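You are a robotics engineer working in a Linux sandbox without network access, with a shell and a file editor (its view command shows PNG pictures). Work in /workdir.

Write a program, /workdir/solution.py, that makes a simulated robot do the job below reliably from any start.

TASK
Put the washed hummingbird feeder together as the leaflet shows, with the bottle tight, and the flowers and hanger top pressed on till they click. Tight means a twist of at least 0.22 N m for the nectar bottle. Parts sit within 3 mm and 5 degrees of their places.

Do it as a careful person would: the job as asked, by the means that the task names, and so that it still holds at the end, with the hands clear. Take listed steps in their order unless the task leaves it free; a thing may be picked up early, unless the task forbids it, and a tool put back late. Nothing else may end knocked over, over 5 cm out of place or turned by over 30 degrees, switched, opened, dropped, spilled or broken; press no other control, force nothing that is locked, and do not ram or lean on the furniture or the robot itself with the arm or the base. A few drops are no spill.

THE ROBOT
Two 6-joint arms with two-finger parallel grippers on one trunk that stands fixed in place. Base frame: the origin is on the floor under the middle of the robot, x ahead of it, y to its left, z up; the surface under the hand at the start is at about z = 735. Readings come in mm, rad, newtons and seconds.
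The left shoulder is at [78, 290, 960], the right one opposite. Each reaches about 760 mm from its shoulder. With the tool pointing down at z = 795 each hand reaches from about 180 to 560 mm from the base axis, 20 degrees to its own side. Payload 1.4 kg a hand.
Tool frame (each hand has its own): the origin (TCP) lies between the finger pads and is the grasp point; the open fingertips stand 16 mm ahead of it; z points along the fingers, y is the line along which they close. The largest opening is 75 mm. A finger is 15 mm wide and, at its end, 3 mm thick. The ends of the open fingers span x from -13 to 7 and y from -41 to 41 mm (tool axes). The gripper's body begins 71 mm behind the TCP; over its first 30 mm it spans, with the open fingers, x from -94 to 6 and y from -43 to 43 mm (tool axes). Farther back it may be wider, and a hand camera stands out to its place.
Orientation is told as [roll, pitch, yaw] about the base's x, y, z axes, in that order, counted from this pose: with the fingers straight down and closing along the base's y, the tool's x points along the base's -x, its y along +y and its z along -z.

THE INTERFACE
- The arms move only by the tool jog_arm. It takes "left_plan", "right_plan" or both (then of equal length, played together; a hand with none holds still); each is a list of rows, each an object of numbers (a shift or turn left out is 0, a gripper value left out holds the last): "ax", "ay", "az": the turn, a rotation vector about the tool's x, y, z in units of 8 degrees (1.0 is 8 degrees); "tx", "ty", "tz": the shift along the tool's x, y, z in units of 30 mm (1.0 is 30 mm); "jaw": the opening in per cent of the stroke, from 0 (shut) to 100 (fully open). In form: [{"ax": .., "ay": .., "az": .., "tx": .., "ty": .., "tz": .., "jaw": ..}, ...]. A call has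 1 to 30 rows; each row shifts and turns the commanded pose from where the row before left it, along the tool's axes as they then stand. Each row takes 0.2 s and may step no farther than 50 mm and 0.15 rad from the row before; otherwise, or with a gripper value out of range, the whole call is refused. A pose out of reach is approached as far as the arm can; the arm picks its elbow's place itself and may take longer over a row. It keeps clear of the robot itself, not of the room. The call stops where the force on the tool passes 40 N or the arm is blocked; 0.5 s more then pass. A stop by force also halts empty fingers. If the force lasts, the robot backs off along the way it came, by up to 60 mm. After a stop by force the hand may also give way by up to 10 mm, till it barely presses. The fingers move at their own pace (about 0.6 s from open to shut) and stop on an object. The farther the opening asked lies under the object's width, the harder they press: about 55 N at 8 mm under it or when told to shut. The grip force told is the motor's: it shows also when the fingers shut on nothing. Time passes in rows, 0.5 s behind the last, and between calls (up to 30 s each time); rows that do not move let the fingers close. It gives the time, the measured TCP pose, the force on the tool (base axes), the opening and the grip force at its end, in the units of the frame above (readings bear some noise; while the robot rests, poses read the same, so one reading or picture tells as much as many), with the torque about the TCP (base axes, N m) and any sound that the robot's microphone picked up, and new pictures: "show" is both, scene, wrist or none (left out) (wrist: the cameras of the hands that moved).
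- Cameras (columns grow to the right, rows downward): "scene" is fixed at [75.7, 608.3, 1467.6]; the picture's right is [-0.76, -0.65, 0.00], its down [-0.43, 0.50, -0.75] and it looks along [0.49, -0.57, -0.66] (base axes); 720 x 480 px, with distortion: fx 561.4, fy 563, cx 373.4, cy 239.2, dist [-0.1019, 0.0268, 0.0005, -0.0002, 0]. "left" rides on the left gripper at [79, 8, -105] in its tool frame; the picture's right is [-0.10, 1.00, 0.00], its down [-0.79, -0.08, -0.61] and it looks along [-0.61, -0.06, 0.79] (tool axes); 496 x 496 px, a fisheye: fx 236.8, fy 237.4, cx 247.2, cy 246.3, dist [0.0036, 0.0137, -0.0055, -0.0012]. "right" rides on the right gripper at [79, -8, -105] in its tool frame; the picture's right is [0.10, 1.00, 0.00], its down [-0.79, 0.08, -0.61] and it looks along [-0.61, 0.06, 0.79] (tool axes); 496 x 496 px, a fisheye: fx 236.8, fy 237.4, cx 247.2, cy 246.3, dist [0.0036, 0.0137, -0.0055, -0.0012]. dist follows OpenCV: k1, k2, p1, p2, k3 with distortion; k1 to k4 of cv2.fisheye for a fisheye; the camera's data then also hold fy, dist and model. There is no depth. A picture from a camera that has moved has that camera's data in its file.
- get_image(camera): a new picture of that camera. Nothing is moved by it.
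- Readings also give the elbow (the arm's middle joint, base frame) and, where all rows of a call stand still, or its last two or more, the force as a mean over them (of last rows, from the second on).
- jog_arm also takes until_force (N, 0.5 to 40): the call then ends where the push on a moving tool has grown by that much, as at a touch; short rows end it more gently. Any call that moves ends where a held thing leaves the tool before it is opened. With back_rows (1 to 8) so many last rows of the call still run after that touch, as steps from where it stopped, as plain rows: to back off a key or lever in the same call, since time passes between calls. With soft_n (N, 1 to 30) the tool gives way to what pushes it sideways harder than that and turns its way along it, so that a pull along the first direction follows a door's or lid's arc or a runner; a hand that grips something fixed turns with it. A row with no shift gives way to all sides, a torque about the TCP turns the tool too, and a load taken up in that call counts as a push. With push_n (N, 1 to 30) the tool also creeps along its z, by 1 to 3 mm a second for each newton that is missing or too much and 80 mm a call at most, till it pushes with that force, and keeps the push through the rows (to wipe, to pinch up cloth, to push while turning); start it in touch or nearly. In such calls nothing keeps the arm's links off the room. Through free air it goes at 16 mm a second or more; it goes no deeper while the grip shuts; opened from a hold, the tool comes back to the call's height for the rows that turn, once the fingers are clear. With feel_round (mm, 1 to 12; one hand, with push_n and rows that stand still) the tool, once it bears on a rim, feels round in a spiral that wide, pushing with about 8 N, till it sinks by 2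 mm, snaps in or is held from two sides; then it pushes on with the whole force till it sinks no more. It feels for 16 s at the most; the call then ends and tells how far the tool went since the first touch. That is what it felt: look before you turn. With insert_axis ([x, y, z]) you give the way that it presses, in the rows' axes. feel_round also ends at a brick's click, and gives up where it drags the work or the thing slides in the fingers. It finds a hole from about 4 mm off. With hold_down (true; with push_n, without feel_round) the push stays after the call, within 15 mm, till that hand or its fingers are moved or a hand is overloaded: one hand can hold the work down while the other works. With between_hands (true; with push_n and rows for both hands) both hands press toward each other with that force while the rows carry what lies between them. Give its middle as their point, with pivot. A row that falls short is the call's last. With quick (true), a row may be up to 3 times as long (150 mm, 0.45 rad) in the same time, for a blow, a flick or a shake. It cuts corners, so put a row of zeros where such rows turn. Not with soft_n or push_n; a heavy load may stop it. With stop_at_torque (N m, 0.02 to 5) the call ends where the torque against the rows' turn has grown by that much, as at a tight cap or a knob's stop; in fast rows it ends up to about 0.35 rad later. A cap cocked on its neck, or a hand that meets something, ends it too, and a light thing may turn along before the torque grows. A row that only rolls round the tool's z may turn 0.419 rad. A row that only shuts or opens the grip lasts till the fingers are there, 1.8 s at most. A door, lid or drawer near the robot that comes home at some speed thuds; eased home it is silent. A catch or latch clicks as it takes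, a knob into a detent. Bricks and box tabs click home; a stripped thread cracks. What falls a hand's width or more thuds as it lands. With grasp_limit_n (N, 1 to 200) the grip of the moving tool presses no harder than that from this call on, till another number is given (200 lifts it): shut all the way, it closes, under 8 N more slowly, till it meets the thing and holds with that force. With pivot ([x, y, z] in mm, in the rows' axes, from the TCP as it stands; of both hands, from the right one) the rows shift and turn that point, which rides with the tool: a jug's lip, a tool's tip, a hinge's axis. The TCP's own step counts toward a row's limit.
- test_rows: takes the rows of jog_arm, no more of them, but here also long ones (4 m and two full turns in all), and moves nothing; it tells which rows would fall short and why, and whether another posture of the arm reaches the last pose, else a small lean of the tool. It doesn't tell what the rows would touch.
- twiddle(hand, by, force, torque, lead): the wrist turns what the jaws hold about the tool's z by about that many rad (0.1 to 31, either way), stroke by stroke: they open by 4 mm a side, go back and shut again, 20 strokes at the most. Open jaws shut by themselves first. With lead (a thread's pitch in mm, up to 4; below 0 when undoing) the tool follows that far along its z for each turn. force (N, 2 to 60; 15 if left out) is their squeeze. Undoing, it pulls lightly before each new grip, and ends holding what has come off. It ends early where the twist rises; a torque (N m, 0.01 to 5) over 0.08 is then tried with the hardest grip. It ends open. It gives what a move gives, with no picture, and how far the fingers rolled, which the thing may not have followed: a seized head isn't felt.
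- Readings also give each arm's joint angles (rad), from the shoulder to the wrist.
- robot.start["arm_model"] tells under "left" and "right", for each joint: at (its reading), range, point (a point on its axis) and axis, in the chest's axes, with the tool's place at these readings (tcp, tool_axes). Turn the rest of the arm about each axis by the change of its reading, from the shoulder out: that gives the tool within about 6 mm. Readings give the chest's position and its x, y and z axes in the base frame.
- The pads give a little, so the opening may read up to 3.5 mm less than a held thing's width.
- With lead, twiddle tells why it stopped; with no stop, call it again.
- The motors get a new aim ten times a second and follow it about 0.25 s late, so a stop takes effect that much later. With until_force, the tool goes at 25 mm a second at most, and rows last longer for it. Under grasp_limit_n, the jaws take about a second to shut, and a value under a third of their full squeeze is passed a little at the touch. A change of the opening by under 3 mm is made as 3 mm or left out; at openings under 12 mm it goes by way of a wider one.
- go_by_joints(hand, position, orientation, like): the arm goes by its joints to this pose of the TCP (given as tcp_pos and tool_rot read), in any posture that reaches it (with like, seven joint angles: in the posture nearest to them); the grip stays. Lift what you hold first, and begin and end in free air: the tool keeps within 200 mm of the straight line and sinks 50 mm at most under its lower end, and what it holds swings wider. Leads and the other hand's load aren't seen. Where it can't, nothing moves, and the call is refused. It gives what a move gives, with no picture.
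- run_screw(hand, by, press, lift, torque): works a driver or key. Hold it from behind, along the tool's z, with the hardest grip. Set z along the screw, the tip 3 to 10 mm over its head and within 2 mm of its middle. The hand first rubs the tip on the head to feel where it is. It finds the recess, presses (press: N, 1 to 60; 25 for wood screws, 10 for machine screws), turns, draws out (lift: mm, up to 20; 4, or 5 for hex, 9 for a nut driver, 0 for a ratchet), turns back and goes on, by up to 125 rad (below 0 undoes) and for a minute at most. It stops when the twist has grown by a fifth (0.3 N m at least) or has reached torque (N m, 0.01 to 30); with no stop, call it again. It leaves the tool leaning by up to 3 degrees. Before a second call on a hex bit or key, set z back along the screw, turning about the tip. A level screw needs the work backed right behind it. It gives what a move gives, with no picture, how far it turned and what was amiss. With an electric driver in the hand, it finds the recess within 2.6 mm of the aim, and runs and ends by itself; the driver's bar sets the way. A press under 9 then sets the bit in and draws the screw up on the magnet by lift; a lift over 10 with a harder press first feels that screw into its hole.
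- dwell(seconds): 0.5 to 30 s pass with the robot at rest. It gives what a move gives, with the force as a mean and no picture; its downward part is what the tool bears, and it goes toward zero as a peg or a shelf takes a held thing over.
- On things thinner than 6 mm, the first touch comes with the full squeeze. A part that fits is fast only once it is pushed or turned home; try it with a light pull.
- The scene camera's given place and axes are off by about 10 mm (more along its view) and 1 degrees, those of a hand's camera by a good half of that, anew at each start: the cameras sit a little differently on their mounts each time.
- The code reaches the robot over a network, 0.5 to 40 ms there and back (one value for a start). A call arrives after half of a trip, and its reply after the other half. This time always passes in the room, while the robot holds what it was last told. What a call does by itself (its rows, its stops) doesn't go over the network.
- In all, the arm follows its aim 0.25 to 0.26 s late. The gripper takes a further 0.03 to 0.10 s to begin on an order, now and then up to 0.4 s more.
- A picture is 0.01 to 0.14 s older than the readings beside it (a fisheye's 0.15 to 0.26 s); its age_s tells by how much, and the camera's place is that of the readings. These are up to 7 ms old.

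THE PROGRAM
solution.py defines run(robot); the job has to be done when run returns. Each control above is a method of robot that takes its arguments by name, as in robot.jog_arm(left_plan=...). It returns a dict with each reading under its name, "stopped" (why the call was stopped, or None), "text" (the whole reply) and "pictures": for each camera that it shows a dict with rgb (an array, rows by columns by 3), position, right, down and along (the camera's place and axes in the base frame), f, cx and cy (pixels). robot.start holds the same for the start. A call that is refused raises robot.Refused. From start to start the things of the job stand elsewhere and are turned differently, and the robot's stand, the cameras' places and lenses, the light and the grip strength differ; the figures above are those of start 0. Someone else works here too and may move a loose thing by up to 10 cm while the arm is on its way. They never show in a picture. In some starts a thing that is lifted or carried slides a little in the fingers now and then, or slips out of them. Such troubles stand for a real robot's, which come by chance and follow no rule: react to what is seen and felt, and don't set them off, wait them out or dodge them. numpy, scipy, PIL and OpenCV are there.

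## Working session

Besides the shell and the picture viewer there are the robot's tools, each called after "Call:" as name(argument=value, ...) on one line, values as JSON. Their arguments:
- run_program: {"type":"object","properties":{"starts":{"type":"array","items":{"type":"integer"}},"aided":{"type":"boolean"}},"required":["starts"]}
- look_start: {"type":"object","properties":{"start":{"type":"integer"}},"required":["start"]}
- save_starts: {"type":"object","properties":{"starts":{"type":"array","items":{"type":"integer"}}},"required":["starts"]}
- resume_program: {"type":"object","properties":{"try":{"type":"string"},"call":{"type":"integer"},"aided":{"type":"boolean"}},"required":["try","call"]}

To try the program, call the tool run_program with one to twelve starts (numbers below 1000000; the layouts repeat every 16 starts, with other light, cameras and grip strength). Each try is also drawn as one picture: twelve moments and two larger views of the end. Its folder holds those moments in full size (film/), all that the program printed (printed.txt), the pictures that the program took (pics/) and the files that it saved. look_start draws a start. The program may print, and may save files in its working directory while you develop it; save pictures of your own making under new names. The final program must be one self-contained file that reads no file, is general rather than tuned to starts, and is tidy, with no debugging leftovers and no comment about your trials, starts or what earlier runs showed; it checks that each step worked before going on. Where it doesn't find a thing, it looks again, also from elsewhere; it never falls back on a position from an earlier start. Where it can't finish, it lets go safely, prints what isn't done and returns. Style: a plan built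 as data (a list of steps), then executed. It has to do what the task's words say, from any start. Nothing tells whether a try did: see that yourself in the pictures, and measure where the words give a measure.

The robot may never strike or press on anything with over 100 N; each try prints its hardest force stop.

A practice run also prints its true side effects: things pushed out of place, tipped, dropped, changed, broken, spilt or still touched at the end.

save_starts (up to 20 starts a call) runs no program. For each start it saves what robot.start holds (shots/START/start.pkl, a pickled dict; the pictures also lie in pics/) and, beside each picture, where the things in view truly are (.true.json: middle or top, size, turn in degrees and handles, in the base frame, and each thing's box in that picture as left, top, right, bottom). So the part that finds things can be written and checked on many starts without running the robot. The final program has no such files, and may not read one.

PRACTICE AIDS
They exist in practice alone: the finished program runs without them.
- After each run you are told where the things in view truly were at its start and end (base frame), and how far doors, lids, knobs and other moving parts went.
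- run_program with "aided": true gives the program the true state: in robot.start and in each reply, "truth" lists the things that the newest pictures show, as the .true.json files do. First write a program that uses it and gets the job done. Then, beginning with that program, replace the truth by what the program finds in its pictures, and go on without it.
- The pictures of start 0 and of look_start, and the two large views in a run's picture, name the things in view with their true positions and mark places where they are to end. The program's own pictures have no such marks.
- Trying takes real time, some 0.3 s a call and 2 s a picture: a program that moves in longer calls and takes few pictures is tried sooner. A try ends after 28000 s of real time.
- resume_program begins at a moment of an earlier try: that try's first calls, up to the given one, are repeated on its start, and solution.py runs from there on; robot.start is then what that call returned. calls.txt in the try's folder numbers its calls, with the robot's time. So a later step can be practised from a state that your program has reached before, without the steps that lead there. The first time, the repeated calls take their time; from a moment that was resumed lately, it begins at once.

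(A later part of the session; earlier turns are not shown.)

```bash
cd /workdir; cat dev/src/c_vision.py dev/src/d_arm.py
```

```text
from a_geom import *  # dev
# ---------------------------------------------------------------------------
# Pictures, and fitting a shape's edges to them
# ---------------------------------------------------------------------------

# Rows: brightness, and mixes of r, g, b that stand out on green, yellow and red plastic.
CHANNELS = np.array([[0.3, 0.5, 0.2], [-1, 1, 0], [-0.5, 1, -0.5], [1, -1, 0]], np.float32)

EDGE_NOISE = 0.7  # px; neighbouring edge points err together

Fit = namedtuple("Fit", "pose cov score count")


def camera_pose(picture):
    return trued(frame(np.array([picture["right"], picture["down"], picture["along"]]).T, picture["position"]))


class View:
    """A picture and the pose of its camera (x right, y down, z ahead)."""

    def __init__(self, picture, pose, white=(180, 180, 180)):
        self.rgb = np.asarray(picture["rgb"])
        self.balance(white)
        self.pose = pose
        self.focal = np.array([picture["f"], picture.get("fy", picture["f"])])
        self.centre = np.array([picture["cx"], picture["cy"]])
        self.dist = np.array(picture["dist"], float)
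        self.fisheye = picture["model"] == "fisheye"
        self.screens = []  # (shape, pose, margin) of what stands in the way
        linear = 180 * (self.rgb / np.float32(180)) ** 2.2  # blur leaves edges in their place only in linear light
        smooth = cv2.GaussianBlur(linear, (0, 0), 0.6) @ CHANNELS.T
        self.slopes = [cv2.Scharr(smooth, cv2.CV_32F, *d) / 32 for d in ((1, 0), (0, 1))]
        self.light = 2.2 * cv2.GaussianBlur(smooth[..., 0], (0, 0), 1.5) + 8

    def balance(self, white):
        self.hsv = cv2.cvtColor((self.rgb / white).astype(np.float32), cv2.COLOR_RGB2HSV)

    def project(self, p):
        q = apply(inv(self.pose), p)
        r = np.maximum(norm(q[..., :2], axis=-1, keepdims=True), 1e-9)
        k = self.dist
        if self.fisheye:
            a = np.minimum(np.arctan2(r, q[..., 2:]), 1.5)
            bent = a * np.polyval([k[3], k[2], k[1], k[0], 1], a * a)
        else:
            a = np.minimum(r / np.maximum(q[..., 2:], 1e-6), 1.5)
            bent = a * np.polyval([k[4], k[1], k[0], 1], a * a)
        return q[..., :2] / r * bent * self.focal + self.centre

    def rays(self, uv):
        uv = np.asarray(uv, float).reshape(-1, 1, 2)
        K = np.array([[self.focal[0], 0, self.centre[0]], [0, self.focal[1], self.centre[1]], [0, 0, 1]])
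        flat = (cv2.fisheye.undistortPoints if self.fisheye else cv2.undistortPoints)(uv, K, self.dist)
        return unit(np.c_[flat[:, 0], np.ones(len(uv))]) @ self.pose[:3, :3].T

    def on_level(self, uv, z):
        """Where the sight lines through pixels meet the height z."""
        rays, eye = self.rays(uv), self.pose[:3, 3]
        return eye + rays * (z - eye[2]) / np.minimum(rays[:, 2:], -1e-3)

    def inside(self, uv):
        height, width = self.rgb.shape[:2]
        ok = (uv > 3).all(-1) & (uv[..., 0] < width - 4) & (uv[..., 1] < height - 4)
        return ok & (norm(uv - self.centre, axis=-1) < 258) if self.fisheye else ok

    def sees(self, p):
        ok = self.inside(self.project(p))
        for shape, pose, margin in self.screens:
            back = inv(pose)
            ok[ok] = ~shape.hides(apply(back, self.pose[:3, 3]), apply(back, p[ok]), margin)
        return ok

    def sample(self, image, uv):
        uv = uv.astype(np.float32)
        return cv2.remap(image, uv[..., 0], uv[..., 1], cv2.INTER_LINEAR, borderMode=cv2.BORDER_REPLICATE)


class Outline:
    """The edge points of a shape that a view shows, and how they move with the shape."""

    def __init__(self, view, shape, pose, most=400):
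        eye = apply(inv(pose), view.pose[:3, 3])
        e = shape.edges
        sight = unit(eye - e["p"])
        c1, c2 = (sight * e["n1"]).sum(1), (sight * e["n2"]).sum(1)
        rim = (c1 > 0) != (c2 > 0)
        crease = e["sharp"] & (np.minimum(c1, c2) > 0.12)
        index = np.flatnonzero(np.where(e["hole"], c1 > 0.2, rim | crease))
        index = index[view.sees(apply(pose, e["p"][index]))]
        index = index[~shape.hides(eye, e["p"][index])]
        self.count = len(index)
        if len(index) > most:
            index = index[np.linspace(0, len(index) - 1, most).astype(int)]
        e, c1, c2, rim = e[index], c1[index], c2[index], rim[index]
        self.view, self.index, self.edges, self.rim = view, index, e, rim & ~e["hole"]
        # "face" is the visible (else the upper) face; the picture normal points off it.
        up1, up2 = e["n1"] @ pose[2, :3], e["n2"] @ pose[2, :3]
        first = (e["hole"] | np.where(rim, c1 > 0, up1 > up2))[:, None]
        face, other = np.where(first, e["n1"], e["n2"]), np.where(first, e["n2"], e["n1"])
        off = unit(other - face * (other * face).sum(1, keepdims=True))
        outward = np.where(self.rim[:, None], face + other, off) @ pose[:3, :3].T
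        self.lit = e["hole"] | (e["sharp"] & (e["colour"] == WHITE) & (face @ pose[2, :3] > 0.8))
        p = apply(pose, e["p"])
        self.uv = view.project(p)
        slope = np.stack([view.project(p + 0.01 * d) - self.uv for d in np.eye(3)], -1) / 0.01
        self.along = unit(np.einsum("nij,nj->ni", slope, e["along"] @ pose[:3, :3].T))
        self.normal = self.along[:, ::-1] * [1, -1]
        self.normal *= np.where(np.einsum("ni,nij,nj->n", self.normal, slope, outward) < 0, -1, 1)[:, None]
        pull = np.einsum("ni,nij->nj", self.normal, slope)
        self.J = np.c_[pull, np.cross(p - pose[:3, 3], pull)]

    def peaks(self, offsets):
        """Where along its normal the picture looks like each edge, and how much."""
        view, colour = self.view, self.edges["colour"]
        uv = self.uv[:, None] + offsets[None, :, None] * self.normal[:, None]
        gx, gy = (sum(view.sample(g, uv + d * self.along[:, None]) for d in (-1, 0, 1)) / 3 for g in view.slopes)
        across = gx * self.normal[:, :1, None] + gy * self.normal[:, 1:, None]
        lengthwise = gx * self.along[:, :1, None] + gy * self.along[:, 1:, None]
        bright = across[..., 0]
        bright = np.where(self.lit[:, None], -bright, abs(bright))
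        bright = np.where((colour == BLACK)[:, None] & self.rim[:, None], across[..., 0], bright)
        bright = np.maximum(bright - 0.5 * abs(lengthwise[..., 0]), 0)
        rows, tinted = np.arange(len(colour)), np.isin(colour, (GREEN, YELLOW, RED))
        channel = np.where(tinted, colour, 0)
        tint = -across[rows, :, channel] - 0.5 * abs(lengthwise[rows, :, channel])
        mixed = np.maximum(tint + 0.4 * bright, 0)
        strength = np.where((tinted & self.rim)[:, None], mixed, np.where(tinted[:, None], 0.7, 1) * bright)
        a, b, c = strength[:, :-2], strength[:, 1:-1], strength[:, 2:]
        peak = (b > a) & (b >= c)
        place = offsets[1:-1] + (offsets[1] - offsets[0]) * 0.5 * (a - c) / np.minimum(a - 2 * b + c, -1e-9) * peak
        b = b / view.sample(view.light, uv[:, 1:-1])
        return place, peak * b ** 2 / (b ** 2 + 0.02 ** 2) * (b / (b + 0.05) + 0.6) / 1.4


def fit_shape(views, shape, pose, cov, start=None, search=True):
    """The pose near (pose, cov) at which the shape's edges best match the views."""
    prior, weight = pose, np.linalg.inv(cov)
    pose = prior if start is None else start
    rng = np.random.default_rng(0)
    stages = ([2.5, 0.9] if search else []) + [None, None, None]
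    for blur, stage in zip((2.0, 1.2, 1.5, 0.8, 0.6)[-len(stages):], stages):
        outlines = [o for o in (Outline(v, shape, pose) for v in views) if len(o.uv)]
        if sum(len(o.uv) for o in outlines) < 12:
            return Fit(prior, cov, 0.0, 0)
        J = np.vstack([o.J for o in outlines])
        sigma = np.sqrt(np.einsum("ni,ij,nj->n", J, cov, J))
        reach = np.ceil(np.clip(stage * np.percentile(sigma, 80), 4, 32)) if stage else 4
        offsets = np.arange(-reach, reach + 0.1, 0.5)
        place, mass = map(np.vstack, zip(*(o.peaks(offsets) for o in outlines)))
        away = gap(prior, pose)
        if stage:
            step = vote(J, mass, offsets[1:-1], cov * (stage / 2.5) ** 2, weight, away, blur, rng)
        else:
            step = np.zeros(6)
            for _ in range(4):
                miss = place - (J @ step)[:, None]
                like = mass * np.exp(-0.5 * (miss / blur) ** 2)
                best = like.argmax(1)[:, None]
                w, target = (np.take_along_axis(a, best, 1)[:, 0] for a in (like, place))
                info = (J.T * w) @ J / EDGE_NOISE ** 2 + weight
                step = np.linalg.solve(info, (J.T * w) @ target / EDGE_NOISE ** 2 - weight @ away)
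        pose = nudge(pose, step)
    return Fit(pose, np.linalg.inv(info), float(w.mean()), sum(o.count for o in outlines))


def best_fit(views, shape, pose, cov, tries):
    """The best of several fits, begun at the pose and at random places round it."""
    steps = np.random.default_rng(0).multivariate_normal(np.zeros(6), cov, tries, method="eigh")
    steps[0] = 0
    fits = [fit_shape(views, shape, pose, cov, search=False)] + [fit_shape(views, shape, pose, cov, nudge(pose, step)) for step in steps]
    return max(fits, key=lambda fit: fit.score)


def vote(J, mass, offsets, cov, weight, away, blur, rng, tries=1500):
    """Random search for the nudge that lays most edge points on picture edges."""
    keep = np.linspace(0, len(J) - 1, min(len(J), 200)).astype(int)
    J, mass = J[keep].astype(np.float32), mass[keep]
    middle, rows = np.zeros(6), np.arange(len(J))
    for width in (2.0 * blur, 1.5 * blur, 1.2 * blur, blur, 0.8 * blur):
        field = np.zeros(mass.shape, np.float32)
        for k in range(-int(5 * width), int(5 * width) + 1):
            lo, hi = max(k, 0), mass.shape[1] + min(k, 0)
            if hi > lo:
                field[:, lo:hi] = np.maximum(field[:, lo:hi], mass[:, lo - k:hi - k] * np.exp(-0.125 * (k / width) ** 2))
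        field[:, [0, -1]] = 0
        steps = np.vstack([middle, rng.multivariate_normal(middle, cov, tries, method="eigh")])
        cells = np.clip(np.rint((steps.astype(np.float32) @ J.T - offsets[0]) * 2), 0, len(offsets) - 1).astype(int)
        total = steps + away
        score = field[rows, cells].mean(1) - 0.004 * ((total @ weight) * total).sum(1)
        best = steps[np.argsort(-score)[:30]]
        middle = best[0]
        cov = (best - middle).T @ (best - middle) / len(best) * 0.7 + cov * 0.03
    return middle

from c_vision import *  # dev
# ---------------------------------------------------------------------------
# The arms
# ---------------------------------------------------------------------------

AXES = (2, 1, 1, 1, 0, 2)
LINKS = np.array([[20.4, 0, 0], [0, 0, 264], [-59.9, 0, 245], [0.4, 0, 74.5], [0, 0, 0], [44, 0, 165.7]])
MASSES = np.array([0, 1.47, 0.98, 0.47, 0.4, 0.7])
FOREARM, STRAIGHT = norm(LINKS[2]), np.arctan2(59.9, 245)
LOWEST = np.array([-2.5, -1.53, STRAIGHT + 0.1, -1.53, -1.53, -2.05])
HIGHEST = np.array([2.5, 2.05, 3.05, 1.53, 1.53, 2.05])
DOWN = np.diag([-1.0, 1, -1])
STIFFNESS = np.array([80, 80, 80, 10, 10, 10]) * 1000.0  # N mm a radian
WIDEST = 75.0

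# What the robot keeps its hands from, counted from a shoulder with y outward: the beam that carries the arms, and
# upright posts (x, y, top, radius) for the arm's own foot and the other arm at home. The hand counts as balls.
BEAM = np.array([105, 130, -100])
POSTS = np.array([[0, 0, 0, 65], [0, -600, 400, 65], [170, -740, 400, 70]])
BALLS = np.array([[84, 0, -115, 25], [-38, 0, -65, 75], [-40, 0, -175, 42], [-55, 0, -235, 25], [-17, 0, -15, 47]])

# What parts the true arm from its readings: joint offsets, the joints' give per N m, a shift of the shoulder.
USUAL_FLAWS = np.r_[np.zeros(6), rad([0, 0.06, 0.01, 0.4, 0.5, 2.0]), np.zeros(3)]
FLAW_SPREAD = np.r_[rad([2, 1.5, 1.5, 4, 4, 4]), rad([0.01, 0.02, 0.03, 0.15, 0.5, 0.5]), 15, 15, 15]


def about(axis, a):
    """Rotations about a coordinate axis by an array of angles."""
    i, j = (axis + 1) % 3, (axis + 2) % 3
    R = np.zeros(np.shape(a) + (3, 3))
    R[..., axis, axis] = 1
    R[..., i, i] = R[..., j, j] = np.cos(a)
    R[..., j, i], R[..., i, j] = np.sin(a), -np.sin(a)
    return R


def chain(q):
    """The tool's pose from the shoulder, and a point and the direction of each joint's axis."""
    R, p, points, axes = np.eye(3), np.zeros(q.shape[:-1] + (3,)), [], []
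    for k, axis in enumerate(AXES):
        R = R @ about(axis, q[..., k])
        points.append(p)
        axes.append(R[..., axis])
        p = p + R @ LINKS[k]
    return frame(R, p), points, axes


def forward(q):
    return chain(q)[0]


def weight(q):
    """The torque of the arm's weight on each joint."""
    tool, points, axes = chain(q)
    middles = [(a + b) / 2 for a, b in zip(points, points[1:])] + [(tool @ [-30, 0, -90, 1])[..., :3]]
    levers = [sum(MASSES[m] * (middles[m] - points[k]) for m in range(k, 6)) for k in range(6)]
    return np.stack([(np.cross(r, -0.00981 * Z) * a).sum(-1) for r, a in zip(levers, axes)], -1)


def inverse(T):
    """Joint angles for tool poses; the elbow comes out straight where they are out of reach."""
    wrist = T[..., :3, 3] - T[..., :3, :3] @ LINKS[5]
    yaw = np.arctan2(wrist[..., 1], wrist[..., 0])
    M = about(2, -yaw) @ T[..., :3, :3]
    pitch = np.arctan2(M[..., 0, 2], M[..., 2, 2]) % (2 * np.pi)
    w = (about(2, -yaw) @ wrist[..., None])[..., 0] - about(1, pitch) @ LINKS[3] - LINKS[0]
    upper = LINKS[1, 2]
    bend = np.arccos(np.clip(((w * w).sum(-1) - upper ** 2 - FOREARM ** 2) / (2 * upper * FOREARM), -1, 1))
    lift = np.arctan2(w[..., 0], w[..., 2]) - np.arctan2(FOREARM * np.sin(bend), upper + FOREARM * np.cos(bend))
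    return np.stack([yaw, lift, bend + STRAIGHT, pitch - lift - bend - STRAIGHT,
                     -np.arcsin(np.clip(M[..., 1, 2], -1, 1)), np.arctan2(M[..., 1, 0], M[..., 1, 1])], -1)


def upright(azimuth, lean, roll=0.0):
    """A tool orientation: fingers leaning from straight down toward an azimuth, rolled about themselves."""
    return about(2, azimuth) @ about(1, -lean) @ DOWN @ about(2, roll)


# The hand in the tool's frame. Finger sections: z, back face x, thickness.
FINGER = [(16, -4.3, 2.5), (6, -16.1, 4.3), (-5, -25.5, 5.7), (-20, -37.6, 10.3), (-36, -50.5, 17), (-52, -67.3, 23.2)]
TIP = 16.0


@lru_cache(None)
def make_hand(width):
    cuts = [box((back, 6 + 0.02 * (TIP - z)), (width / 2 + 0.04 * (TIP - z), width / 2 + thick), (z,)) for z, back, thick in FINGER]
    solids = [np.vstack(pair) * [1, s, 1] for pair in zip(cuts, cuts[1:]) for s in (1, -1)]
    half = max(43, width / 2 + 24)
    hand = Shape([(s, BLACK) for s in solids + [box((-94, 7), (-half, half), (-100, -62))]], step=1.0, seam=0.15)
    hand.edges = hand.edges[hand.edges["p"][:, 2] > -45]
    return hand


class Mishap(Exception):
    """Something did not go as it should; the step is taken up again from what is then seen."""


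class Arm:
    """One arm: its readings, where its hand truly is, and its moves. Poses are the true tool's."""

    def __init__(self, robot, name):
        self.robot, self.name = robot, name
        self.side = 1 if name == "left" else -1
        self.root = np.add(robot.start["chest position"], (60, 300 * self.side, 0))
        self.flaws = USUAL_FLAWS
        self.rounds = []  # the sightings from which the flaws were reckoned
        self.white = np.full(3, 180.0)  # the colour of the grey mat in this hand's camera
        self.held = self.in_hand = None  # the part in the fingers, and its pose in the tool's frame
        self.clicks = 0  # how many it has heard
        self.read(robot.start)
        self.aim, self.adrift = self.q, True  # the joint angles last commanded, and whether they are in doubt
        self.mount = inv(shift(self.root) @ forward(self.q)) @ camera_pose(robot.start["pictures"][name])

    def read(self, reply):
        R = Rotation.from_euler("xyz", reply[self.name + "_tool_rot"]).as_matrix() @ DOWN
        self.q = inverse(frame(R, reply[self.name + "_tcp_pos"] - self.root))
        self.width = reply[self.name + "_width"]
        self.force, self.moment = np.array(reply[self.name + "_ft_force"]), np.array(reply[self.name + "_moment"])
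        self.clicks += "snap" in str(reply.get("heard"))

    def tool(self, q, flaws=None):
        flaws = self.flaws if flaws is None else flaws
        return shift(self.root + flaws[12:]) @ forward(q + flaws[:6] + flaws[6:12] * weight(q))

    def joints(self, T):
        """The readings at which the tool truly has these poses; past a limit where it cannot."""
        true = inverse(shift(-self.root - self.flaws[12:]) @ T)
        q = true - self.flaws[:6] - self.flaws[6:12] * weight(true)
        q[..., 2] = np.where(true[..., 2] < LOWEST[2], STRAIGHT, q[..., 2])
        return q

    def leeway(self, q):
        """How far joint angles stay from their nearest limit (rad); 150 mm of room to the robot's body count as 1."""
        p = apply(forward(q), BALLS[:, :3]) * (1, self.side, 1)
        rooms = [norm(np.maximum(p - BEAM, 0), axis=-1)]
        rooms += [norm(np.maximum(p - (x, y, top), (-1e4, -1e4, 0)), axis=-1) - radius for x, y, top, radius in POSTS]
        return np.minimum(np.minimum(q - LOWEST, HIGHEST - q).min(-1), (np.min(rooms, 0) - BALLS[:, 3]).min(-1) / 150)

    @property
    def pose(self):
        return self.tool(self.q)

    def jog(self, rows, **options):
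        try:
            reply = self.robot.jog_arm(**{self.name + "_plan": rows}, **options)
        except self.robot.Refused as why:
            raise Mishap(f"a move was refused ({why})") from why
        self.read(reply)
        trace(self, rows, options, reply)  # dev
        why = reply["stopped"] or next((key for key in reply if "out of reach" in key), None)
        if why:
            self.aim, self.adrift = self.q, True
            raise Mishap(f"the {self.name} arm stopped ({why})")
        return reply

    def anchor(self):
        """Makes the commanded pose, which a stop leaves only roughly known, certain again."""
        T = shift(self.root) @ forward(self.aim)
        with suppress(self.robot.Refused):
            self.read(self.robot.go_by_joints(hand=self.name, position=T[:3, 3].tolist(),
                                              orientation=Rotation.from_matrix(T[:3, :3] @ DOWN).as_euler("xyz").tolist()))
            self.adrift = False

    def command(self, aims):
        """Commands joint angles, one row each, or more where they lie far apart."""
        aims = np.clip(aims, LOWEST - 0.03, HIGHEST + 0.03)
        aims = np.vstack([sweep(a, b, 36) for a, b in zip([self.aim, *aims], aims)] + [np.zeros((0, 6))])
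        for first in range(0, len(aims), 30):
            some = aims[first:first + 30]
            poses = forward(np.vstack([self.aim, some]))
            self.jog([row(step) for step in inv(poses[:-1]) @ poses[1:]])
            self.aim = some[-1]

    def follow(self, path):
        """Moves through joint angles, the command staying as far ahead of the readings as it is."""
        self.command(path + self.aim - self.q)

    def travel(self, path):
        """Moves through joint angles, the command's lead fading on the way."""
        self.command(path + np.linspace(self.aim - self.q, 0, len(path) + 1)[1:])

    def glide(self, goal, pace=10.0):
        """Moves in a straight line, pace millimetres a row."""
        path = self.joints(line(self.pose, goal, pace))
        if self.leeway(path).min() < -0.03:
            raise Mishap("a place is out of reach")
        self.follow(path)

    def settle(self, goal, within=0.9, tries=6):
        """Corrects for the joints' friction until the tool rests at the goal."""
        for _ in range(tries):
            miss = gap(self.pose, goal)
            if norm(miss * [1, 1, 1, 30, 30, 30]) < within:
                break
            self.glide(nudge(self.pose, 0.8 * miss))

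    def lead(self, force, point):
        """How far the command must lead the joints for a point of the tool to press with a force."""
        motion = gap(self.pose, self.tool(self.q + 1e-5 * np.eye(6))) / 1e-5
        return motion @ np.r_[force, np.cross(point - self.pose[:3, 3], force)] / STIFFNESS

    def twist(self, point):
        """The torque on the tool about the vertical through a point (N m)."""
        return self.moment[2] + np.cross(self.pose[:3, 3] - point, self.force)[2] / 1000

    def jaws(self, width):
        self.jog([{"jaw": float(np.clip(100 * width / WIDEST, 0, 100))}, {}, {}])

    def look(self):
        picture = self.jog([{}, {}], show="wrist")["pictures"][self.name]
        view = View(picture, self.pose @ self.mount, self.white)
        view.screens.append((make_hand(round(self.width)), self.pose, 1.0))
        keep_view(self, picture, view)  # dev
        return view


def row(step):
    turned, shifted = np.degrees(rotvec(step)) / 8, step[:3, 3] / 30
    return dict(zip(("ax", "ay", "az", "tx", "ty", "tz"), map(float, (*turned, *shifted))))


def line(start, goal, pace):
    whole = gap(start, goal)
    n = int(max(norm(whole[:3]) / pace, norm(whole[3:]) / (0.006 * pace))) + 1
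    return np.array([nudge(start, whole * k / n) for k in range(1, n + 1)])


def sweep(a, b, pace=30.0):
    """Joint angles from a to b, in steps of at most pace millimetres and with no joint much faster."""
    for n in itertools.count(int(abs(b - a).max() / (0.0036 * pace)) + 1):
        path = np.linspace(a, b, n + 1)
        T = forward(path)
        steps = inv(T[:-1]) @ T[1:]
        if norm(steps[:, :3, 3], axis=1).max() < pace and norm(rotvec(steps), axis=1).max() < 0.004 * pace:
            return path[1:]
```

```bash
cd /workdir; cat dev/src/e_world.py dev/src/g_find.py
```

```text
from d_arm import *  # dev
from b_parts import *  # dev
# ---------------------------------------------------------------------------
# What is on the table, and the room that it leaves for the hands
# ---------------------------------------------------------------------------

TABLE_TOP, MAT_TOP = 735.0, 747.0
UNSEEN = 895.0  # nothing on the table is higher than this
MAT_HALF = np.array([165.0, 355.0])
LEAFLET = Shape([(np.vstack([box((168, 300), (-208, 208), (-12,)), box((275, 300), (-208, 208), (310,))]), WHITE)], step=100)
GAZE = np.array([(1 - t) * p + t * np.array([79, 0, -105]) for t in (0.33, 0.45, 0.6, 0.8) for p in ring(9, 12, 4)])  # from the hand's camera


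def skin(corners, spacing):
    """Points along the edges and face diagonals of a convex body."""
    pairs = {tuple(sorted(pair)) for face in ConvexHull(corners).simplices for pair in itertools.combinations(face, 2)}
    points = np.vstack([corners, *(Shape.dots(corners[a], corners[b], spacing) for a, b in pairs)])
    return points[np.unique(np.floor(points / (0.6 * spacing)), axis=0, return_index=True)[1]]


@lru_cache(None)
def hand_skin(width):
    fingers = make_hand(width).solids[:-1]
    body = box((-94, 9), (-48, 48), (-100, -62))
    camera = box((64, 94), (-22, 22), (-127, -96))
    boom = box((0, 70), (-12, 12), (-135, -115))
    wrist = lathe([(36, -110), (36, -250)], 6, at=(-44, 0))
    points = [s.corners for s in fingers] + [skin(s.corners, 5 + 1.5 * k) for k, s in enumerate(fingers)]
    points += [body, camera, skin(body, 24), skin(camera, 16), skin(boom, 30), skin(wrist, 45)]
    return np.unique(np.vstack(points).round(2), axis=0)


@lru_cache(None)
def part_skin(kind):
    return np.vstack([skin(s.corners, 5) for s in SHAPES[kind].solids])


class Part:
    """A part, where it was last seen, and how well."""

    def __init__(self, kind, pose, merit=0.0):
        self.kind, self.pose, self.merit = kind, pose, merit
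        self.seen = pose  # as the camera has it, which may be a little over or under the ground
        self.failures = 0  # how often it was not picked up from where it lies

    @property
    def shape(self):
        return SHAPES[self.kind]

    @property
    def middle(self):
        return apply(self.pose, self.shape.middle)

    @property
    def tilt(self):
        return angle(self.pose[:3, 2], Z)


class World:
    """The arms, the table, the mat (a frame at the middle of its top), the leaflet behind it, and the parts."""

    def __init__(self, arms):
        self.arms = arms
        self.floor = UNSEEN  # the hands stay above this
        self.mat = self.site = shift(570, 0, MAT_TOP)  # the site is where the feeder is put together
        self.dish = Part("dish", self.site)
        self.parts = [self.dish]
        self.mounted = {}  # (kind, number) of a seat: the part on it
        self.surveyed = self.tight = False
        self.missed = self.site[:3, 3]  # where a part was last missed
        self.shake = 0.0  # grows with each mishap, so that the next try goes another way
        self.rng = np.random.default_rng(0)

    @property
    def feeder(self):
        return [self.dish, *self.mounted.values()]

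    def loose(self, kind=None):
        return [part for part in self.parts if part not in self.feeder and kind in (None, part.kind)]

    def base(self, kind):
        """The part that carries those of this kind."""
        return self.mounted.get((JOINTS[kind].base, 0), self.dish)

    def seat(self, kind, number):
        return self.base(kind).pose @ turn(Z * number * np.pi / 3) @ shift(JOINTS[kind].at)

    def free_seats(self, kind):
        return [number for number in range(JOINTS[kind].count) if (kind, number) not in self.mounted]

    def put(self, part, pose):
        """Notes a new pose; the feeder's parts move together."""
        move = pose @ inv(part.pose)
        for each in self.carried(part):
            each.pose = trued(move @ each.pose)

    def carried(self, part):
        """What moves with a part."""
        return self.feeder if part in self.feeder else [part]

    def forget(self, part):
        if part in self.loose():
            self.parts.remove(part)
            self.missed = part.middle

    def off_mat(self, p):
        """How far points lie beside the mat; negative over it."""
        return (abs(apply(inv(self.mat), p)[..., :2]) - MAT_HALF).max(-1)

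    def ground(self, p):
        return np.where(self.off_mat(p) < 0, MAT_TOP, TABLE_TOP)

    def stretch(self, p):
        """How far out from the nearer shoulder points lie."""
        return np.min([norm((p - arm.root - arm.flaws[12:])[..., :2], axis=-1) for arm in self.arms], axis=0)

    def room(self, poses, points, ignore=(), most=25.0):
        """The least distance from the points, carried to each pose, to anything."""
        p = apply(poses, points)
        room = np.minimum(p[..., 2] - self.floor, np.maximum(self.off_mat(p) - 1, p[..., 2] - MAT_TOP)).clip(max=most)
        lowest, highest = p.min((0, 1)) - most, p.max((0, 1)) + most
        for shape, pose in [(LEAFLET, self.mat)] + [(part.shape, part.pose) for part in self.parts if part not in ignore]:
            corners = apply(pose, shape.corners)
            low, high = corners.min(0), corners.max(0)
            if (low < highest).all() and (high > lowest).all():
                near = np.nonzero((p[..., 2] < high[2] + most) & (p[..., 0] > low[0] - most))
                inside = ((p[near] > low - most) & (p[near] < high + most)).all(1)
                near = tuple(index[inside] for index in near)
                room[near] = np.minimum(room[near], shape.distance(apply(inv(pose), p[near])))
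        return room.min(-1)
from e_world import *  # dev
# ---------------------------------------------------------------------------
# Finding the mat and the coloured parts
# ---------------------------------------------------------------------------

# How many there are, their colour, the tilts at which they rest on flat ground, the most they lean, and their marks:
# the middle of a piece that shows as a patch of colour, and how thick that may be from its middle to its edge.
Looks = namedtuple("Looks", "count colour rests leans marks")
LOOKS = {
    "perch": Looks(6, GREEN, (0,), 180, {7.5: (4, 13)}),
    "flower": Looks(6, YELLOW, (0, 65, 180), 180, {11: (4, 18)}),
    "cover": Looks(1, RED, (0,), 35, {7: (18, 90)}),
    "hanger": Looks(1, RED, (0,), 125, {8: (8, 33)}),
    "bottle": Looks(1, RED, (0, 90), 105, {7.5: (5, 30), 128: (2.5, 9)}),
}
SIGHT = 430.0  # parts farther from the camera than this are not judged


def tints(view):
    """The pixels of each plastic's colour. Yellow in the shade has nearly the hue of the wood, but is stronger."""
    h, s, v = cv2.split(view.hsv)
    return {GREEN: (75 < h) & (h < 175) & (s > 0.17) & (v > 0.06),
            YELLOW: (25 < h) & (h < 68) & (s > 0.2) & (v > 0.2) & ((h + 18 * s - 4 * v > 45) | (h > 42) & (v > 0.8)),
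            RED: ((h - 335) % 360 < 37) & (s > 0.16) & (v > 0.25)}


def find_mat(views, dish):
    """The rectangle that holds most grey and least wood in the views, seen from above."""
    step, cells = 3.0, np.arange(-200, 201)
    points = apply(shift(dish[:3, 3]), np.stack(np.meshgrid(cells * step, cells * step, [0], indexing="ij"), -1).reshape(-1, 3))
    votes = np.zeros((2, len(points)))
    for view in views:
        h, s, v = view.sample(view.hsv, view.project(points).reshape(len(cells), -1, 2)).reshape(-1, 3).T
        weight = view.sees(points) / norm(points - view.pose[:3, 3], axis=1) ** 6
        votes += weight * np.array([(s < 0.25) & (v > 0.3), (s > 0.25) & (abs(h - 30) < 10)])
    grey = ((votes[0] - votes[1]) / (votes.sum(0) + 700.0 ** -6)).reshape(len(cells), -1)
    found = []
    for yaw in np.arange(-15, 15.1, 0.25):
        level = cv2.warpAffine(grey, cv2.getRotationMatrix2D((200, 200), -yaw, 1), grey.shape)
        held = cv2.blur(level, tuple(int(n) for n in MAT_HALF[::-1] // step * 2 + 1))
        at = cells[list(np.unravel_index(held.argmax(), held.shape))] * step
        found.append((held.max(), shift(dish[:3, 3]) @ turn(Z * rad(yaw)) @ shift(*at, 0)))
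    return max(found, key=lambda pair: pair[0])[1]


def screen(view, world, *sought):
    """Lets everything known, but for the parts sought, stand in the way of the view."""
    view.screens[1:] = [(LEAFLET, world.mat, 0)] + [(p.shape, p.pose, 0.5) for p in world.parts if p not in sought]


def paint(view, shape, pose, margin=0):
    """The pixels that a shape's opaque solids cover."""
    mask = np.zeros(view.rgb.shape[:2], np.uint8)
    for solid, colour in zip(shape.solids, shape.colours):
        if colour != CLEAR:
            outline = cv2.convexHull(np.rint(view.project(apply(pose, solid.corners)) * 8).astype(np.int32))
            cv2.fillConvexPoly(mask, outline, 1, shift=3)
    return cv2.dilate(mask, np.ones((2 * margin + 1,) * 2, np.uint8)) > 0


@lru_cache(None)
def grains(kind):
    """Points that fill a part's coloured surface, and the size of a cell that they fill."""
    shape = SHAPES[kind]
    cell = shape.radius / 11
    p = shape.middle + np.mgrid[-15:16, -15:16, -15:16].reshape(3, -1).T * cell * 0.75
    depth = np.min([s.distance(p) for s, colour in zip(shape.solids, shape.colours) if colour != CLEAR], axis=0)
    return p[(depth < -0.1 * cell) & (depth > -cell)], cell


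def veiled(eyes, p):
    """Which points of the bottle each eye sees through its milky body."""
    t = (np.array([40, 75, 112])[:, None, None] - p[:, 2]) / (eyes[..., 2] - p[:, 2] + 1e-9)
    return ((t > 0) & (norm(p[:, :2] + t[..., None] * (eyes - p)[..., :2], axis=-1) < 28)).any(0)


def overlap(view, gain, kind, poses, place):
    """For each pose of a part near the place, the sum of gain under its silhouette, and the silhouette's area."""
    points, cell = grains(kind)
    pitch = cell * view.focal[0] / norm(place - view.pose[:3, 3])
    corner, size = view.project(place) - 32 * pitch, 64
    coarse = view.sample(cv2.GaussianBlur(gain, (0, 0), 0.3 * pitch), corner + pitch * np.mgrid[:size, :size].transpose(2, 1, 0))
    cells = np.clip(np.rint((view.project(apply(poses, points)) - corner) / pitch), 0, size - 1).astype(int) @ (1, size)
    covered = np.zeros((len(poses), size * size), np.float32)
    np.put_along_axis(covered, cells, 1, 1)
    if kind == "bottle":  # what lies behind its body cannot speak against it, and the small pin tells much
        plain = ~veiled(apply(inv(poses), view.pose[None, :3, 3]), points)
        np.put_along_axis(covered, cells * (~plain & (coarse.ravel()[cells] < 0)), 0, 1)
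        pin = (cv2.dilate(coarse, None) + coarse).ravel()[cells[:, points[:, 2] > 120]].mean(1)
        return (covered @ coarse.ravel() + 7 * pin) * pitch ** 2, (covered.sum(1) + 14) * pitch ** 2
    return covered @ coarse.ravel() * pitch ** 2, covered.sum(1) * pitch ** 2


@lru_cache(None)
def families(kind):
    """Sets of orientations: whether they rest flat, how many of unlike axis are worth a try, and the orientations."""
    looks, spin = LOOKS[kind], about(2, rad(np.arange(0, 360, 5)))
    sets = [(True, 3 if 0 < tilt < 180 else 1, spin @ about(0, rad(tilt))) for tilt in looks.rests]
    propped = spin[::6, None] @ about(0, rad(min(22, looks.leans / 3))) @ spin[::12 if kind in ROUND else 3]
    others = Rotation.random(400, 0).as_matrix()
    others = others[np.degrees(np.arccos(others[:, 2, 2])) < looks.leans]
    return sets + [(False, 2, propped.reshape(-1, 3, 3))] * (kind != "bottle") + [(False, 4, others)] * (kind != "cover")


def guesses(view, world, gain, kind, mark, pixel):
    """(pose, whether it rests flat) for the ways in which a part whose mark shows at the pixel fills the gain."""
    rng, shape = np.random.default_rng(0), SHAPES[kind]
    ground = world.ground(view.on_level([pixel], MAT_TOP + 8)[0])
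    for rests, count, R in families(kind):
        T = frame(R, view.on_level([pixel], ground - apply(frame(R), shape.corners - mark * Z)[..., 2:].min(1)))
        scores = overlap(view, gain, kind, T @ shift(-mark * Z), T[0, :3, 3])[0]
        scores[LEAFLET.distance(apply(inv(world.mat) @ T @ shift(-mark * Z), shape.corners[::5])).min(1) < -12] = -np.inf
        for _ in range(count):
            if scores.max() == -np.inf:
                break
            best = T[scores.argmax()]
            scores[R[:, :, 2] @ best[:3, 2] > np.cos(rad(25 if count == 2 else 45))] = -np.inf
            for deg in (10, 5, 2.5):
                moves = rng.normal(size=(40, 6)) * np.r_[[deg * min(shape.radius / 50, 1.2)] * 2, 0, [rad(deg) * (not rests)] * 2, rad(deg)]
                moves[0] = 0
                near = frame(rot(moves[:, 3:]) @ best[:3, :3], best[:3, 3] + moves[:, :3])
                best = near[overlap(view, gain, kind, near @ shift(-mark * Z), best[:3, 3])[0].argmax()]
            yield best @ shift(-mark * Z), rests


def oddness(kind, pose):
    """How much it speaks against a pose that it is far from those in which the part rests."""
    off = min(abs(angle(pose[:3, 2], Z) - tilt) for tilt in LOOKS[kind].rests)
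    return np.interp(off, (2, 6, 30, 60, 100, 130), (0, 0.1, 0.15, 0.4, 0.4, 0.6))


def identify(view, world, kind, mark, pixel, gain, known=None):
    """The part of this kind that best explains the colour at a pixel, or None."""
    shape, eye = SHAPES[kind], view.pose[:3, 3]
    place = view.on_level([pixel], MAT_TOP + 8)[0]

    def judge(pose, rests, tries):
        cov = spread((3, 3, 6), 0, swing(Z, unit(apply(pose, shape.middle) - eye))) + spread(0, (0, 0, 20 * (kind in ROUND)), pose)
        fit = best_fit([view], shape, pose, cov + spread(0, (0.7, 0.7, 5) if rests else 250 / (shape.radius + 10)), tries)
        total, area = overlap(view, gain, kind, fit.pose[None], apply(fit.pose, shape.middle))
        return fit, (fit.score - 0.25) * fit.count, total[0], area[0], rests

    def ranked(found):
        edges, colour = (max(1, *(f[k] for f in found)) for k in (1, 2))
        return sorted(found, key=lambda f: oddness(kind, f[0].pose) - f[1] / edges - f[0].score - 1.5 * f[2] / colour)

    found = [judge(*guess, 1) for guess in guesses(view, world, gain, kind, mark, pixel)]
    found += [judge(known.pose, known.tilt < 2, 4)] if known else []
    if not found:
        return None
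    found = ranked(found)
    again = [(f[0].pose, f[4]) for f in found[:3]]
    if angle(found[0][0].pose[:3, 2], Z) > 110:  # seen along its hole, it looks much the same either way up
        again.append((found[0][0].pose @ shift(mark * Z) @ turn(X * np.pi) @ shift(-mark * Z), False))
    found = ranked(found + [judge(*guess, 4) for guess in again])
    fit, _, total, area, _ = found[0]
    S["found"] = found  # dev
    log("    guess", kind, place, [(round(angle(f[0].pose[:3, 2], Z)), int(100 * f[0].score), round(f[1]), round(f[2])) for f in found[:6]], total / area, fit.count)  # dev
    if fit.score > 0.35 and total > 0.1 * area:
        doubt = norm(place - eye) / 600 + oddness(kind, fit.pose) / 3 + 0.5 * np.mean(~view.sees(apply(fit.pose, shape.corners)))
        return Part(kind, fit.pose, fit.score + 0.2 * min(total / area, 1) - doubt)


def bedded(world, part, eye):
    """The part's pose, slid along the line of sight until it rests on what is under it."""
    slides = np.arange(-14, 14.1, 0.5)
    poses = shift(slides[:, None] * unit(part.middle - eye)) @ part.pose
    room = world.room(poses, part_skin(part.kind), [part], most=8)
    return poses[np.argmin(abs(room) + 0.05 * abs(slides))]


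def take_stock(world, view, held=None, recheck=()):
    """Brings the loose parts in the view up to date: forgets those that are gone, adds those that are new."""
    eye = view.pose[:3, 3]
    pixels = np.indices(view.rgb.shape[:2]).transpose(1, 2, 0)[..., ::-1]
    blocked = paint(view, *view.screens[0][:2], 3) | ~view.inside(pixels)
    masks = tints(view)
    for part in world.loose():
        screen(view, world, part)
        distance = norm(part.middle - eye)
        if part not in (held, *recheck) and distance < SIGHT and view.sees(apply(part.pose, grains(part.kind)[0])).mean() > 0.7:
            near = cv2.dilate(masks[LOOKS[part.kind].colour].astype(np.uint8), np.ones((int(3000 / distance) + 1,) * 2))
            if near[paint(view, part.shape, part.pose) & ~blocked].mean() < (0.1 if part.kind == "bottle" else 0.4):
                log("  gone", part.kind, part.middle)  # dev
                world.forget(part)
    for colour, mask in masks.items():
        kinds = [kind for kind, looks in LOOKS.items() if looks.colour == colour]
        free = cv2.morphologyEx(mask.astype(np.uint8), cv2.MORPH_CLOSE, np.ones((3, 3), np.uint8))
        free = cv2.drawContours(free, cv2.findContours(free, cv2.RETR_EXTERNAL, cv2.CHAIN_APPROX_NONE)[0], -1, 1, -1) > 0
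        unknown = blocked.copy()
        for part in world.parts:
            if part not in recheck and part.kind in kinds and (eye - part.middle) @ view.pose[:3, 2] < 0:
                unknown |= paint(view, part.shape, part.pose, 5)
        free &= ~unknown
        if not free.any():
            continue
        # A patch is worth a closer look only where a part on the table could show.
        places = view.on_level(pixels[free], MAT_TOP + 25 * (colour == RED))
        screen(view, world, *world.loose())
        likely = free.copy()
        likely[free] = (abs(apply(inv(world.mat), places)[:, :2] + (40, 0)) < (330, 560)).all(1) & (norm(places - eye, axis=1) < SIGHT)
        likely[likely] = view.sees(places[likely[free]])
        others = np.any([m for c, m in masks.items() if c != colour], axis=0)
        for _ in range(10):
            depth = cv2.distanceTransform(free.astype(np.uint8), cv2.DIST_L2, 5) * likely
            pixel = np.unravel_index(cv2.GaussianBlur(depth, (0, 0), 1.5).argmax(), depth.shape)[::-1]
            thick = depth[pixel[::-1]]
            if thick < 2.8:
                break
            place = view.on_level([pixel], MAT_TOP + 12)
            gain = np.where(free, 1, np.where(unknown | others, -0.1, -1)).astype(np.float32)
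            size = thick * norm(place - eye) / view.focal[0]
            screen(view, world, *recheck)
            parts = []
            for kind in kinds:
                known = [p for p in recheck if p.kind == kind and norm(p.middle - place) < p.shape.radius + 25]
                parts += [identify(view, world, kind, mark, pixel, gain, *known[:1])
                          for mark, (least, most) in LOOKS[kind].marks.items() if least < size < most]
            if part := max(filter(None, parts), key=lambda p: p.merit, default=None):
                unknown |= paint(view, part.shape, part.pose, 3)
                note(world, part, eye)
            free &= ~unknown
            likely &= norm(pixels - pixel, axis=-1) > 1.5 * thick + 2


def note(world, seen, eye):
    """Files a sighting under the part that it must be; the better sighting counts."""
    same = sorted(world.loose(seen.kind), key=lambda p: norm(p.middle - seen.middle))
    if same and norm(same[0].middle - seen.middle) < 0.9 * seen.shape.radius:
        part = same[0]
    elif sum(p.kind == seen.kind for p in world.parts) < LOOKS[seen.kind].count:
        part = Part(seen.kind, seen.pose, -np.inf)
        world.parts.append(part)
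    elif same:
        part = min(same, key=lambda p: p.merit)
    else:
        return
    log("  seen", seen.kind, seen.middle, seen.tilt, seen.merit, "was", part.merit)  # dev
    if seen.merit > part.merit:
        part.pose, part.seen, part.merit = seen.pose, seen.pose, seen.merit
        part.pose = bedded(world, part, eye)
```

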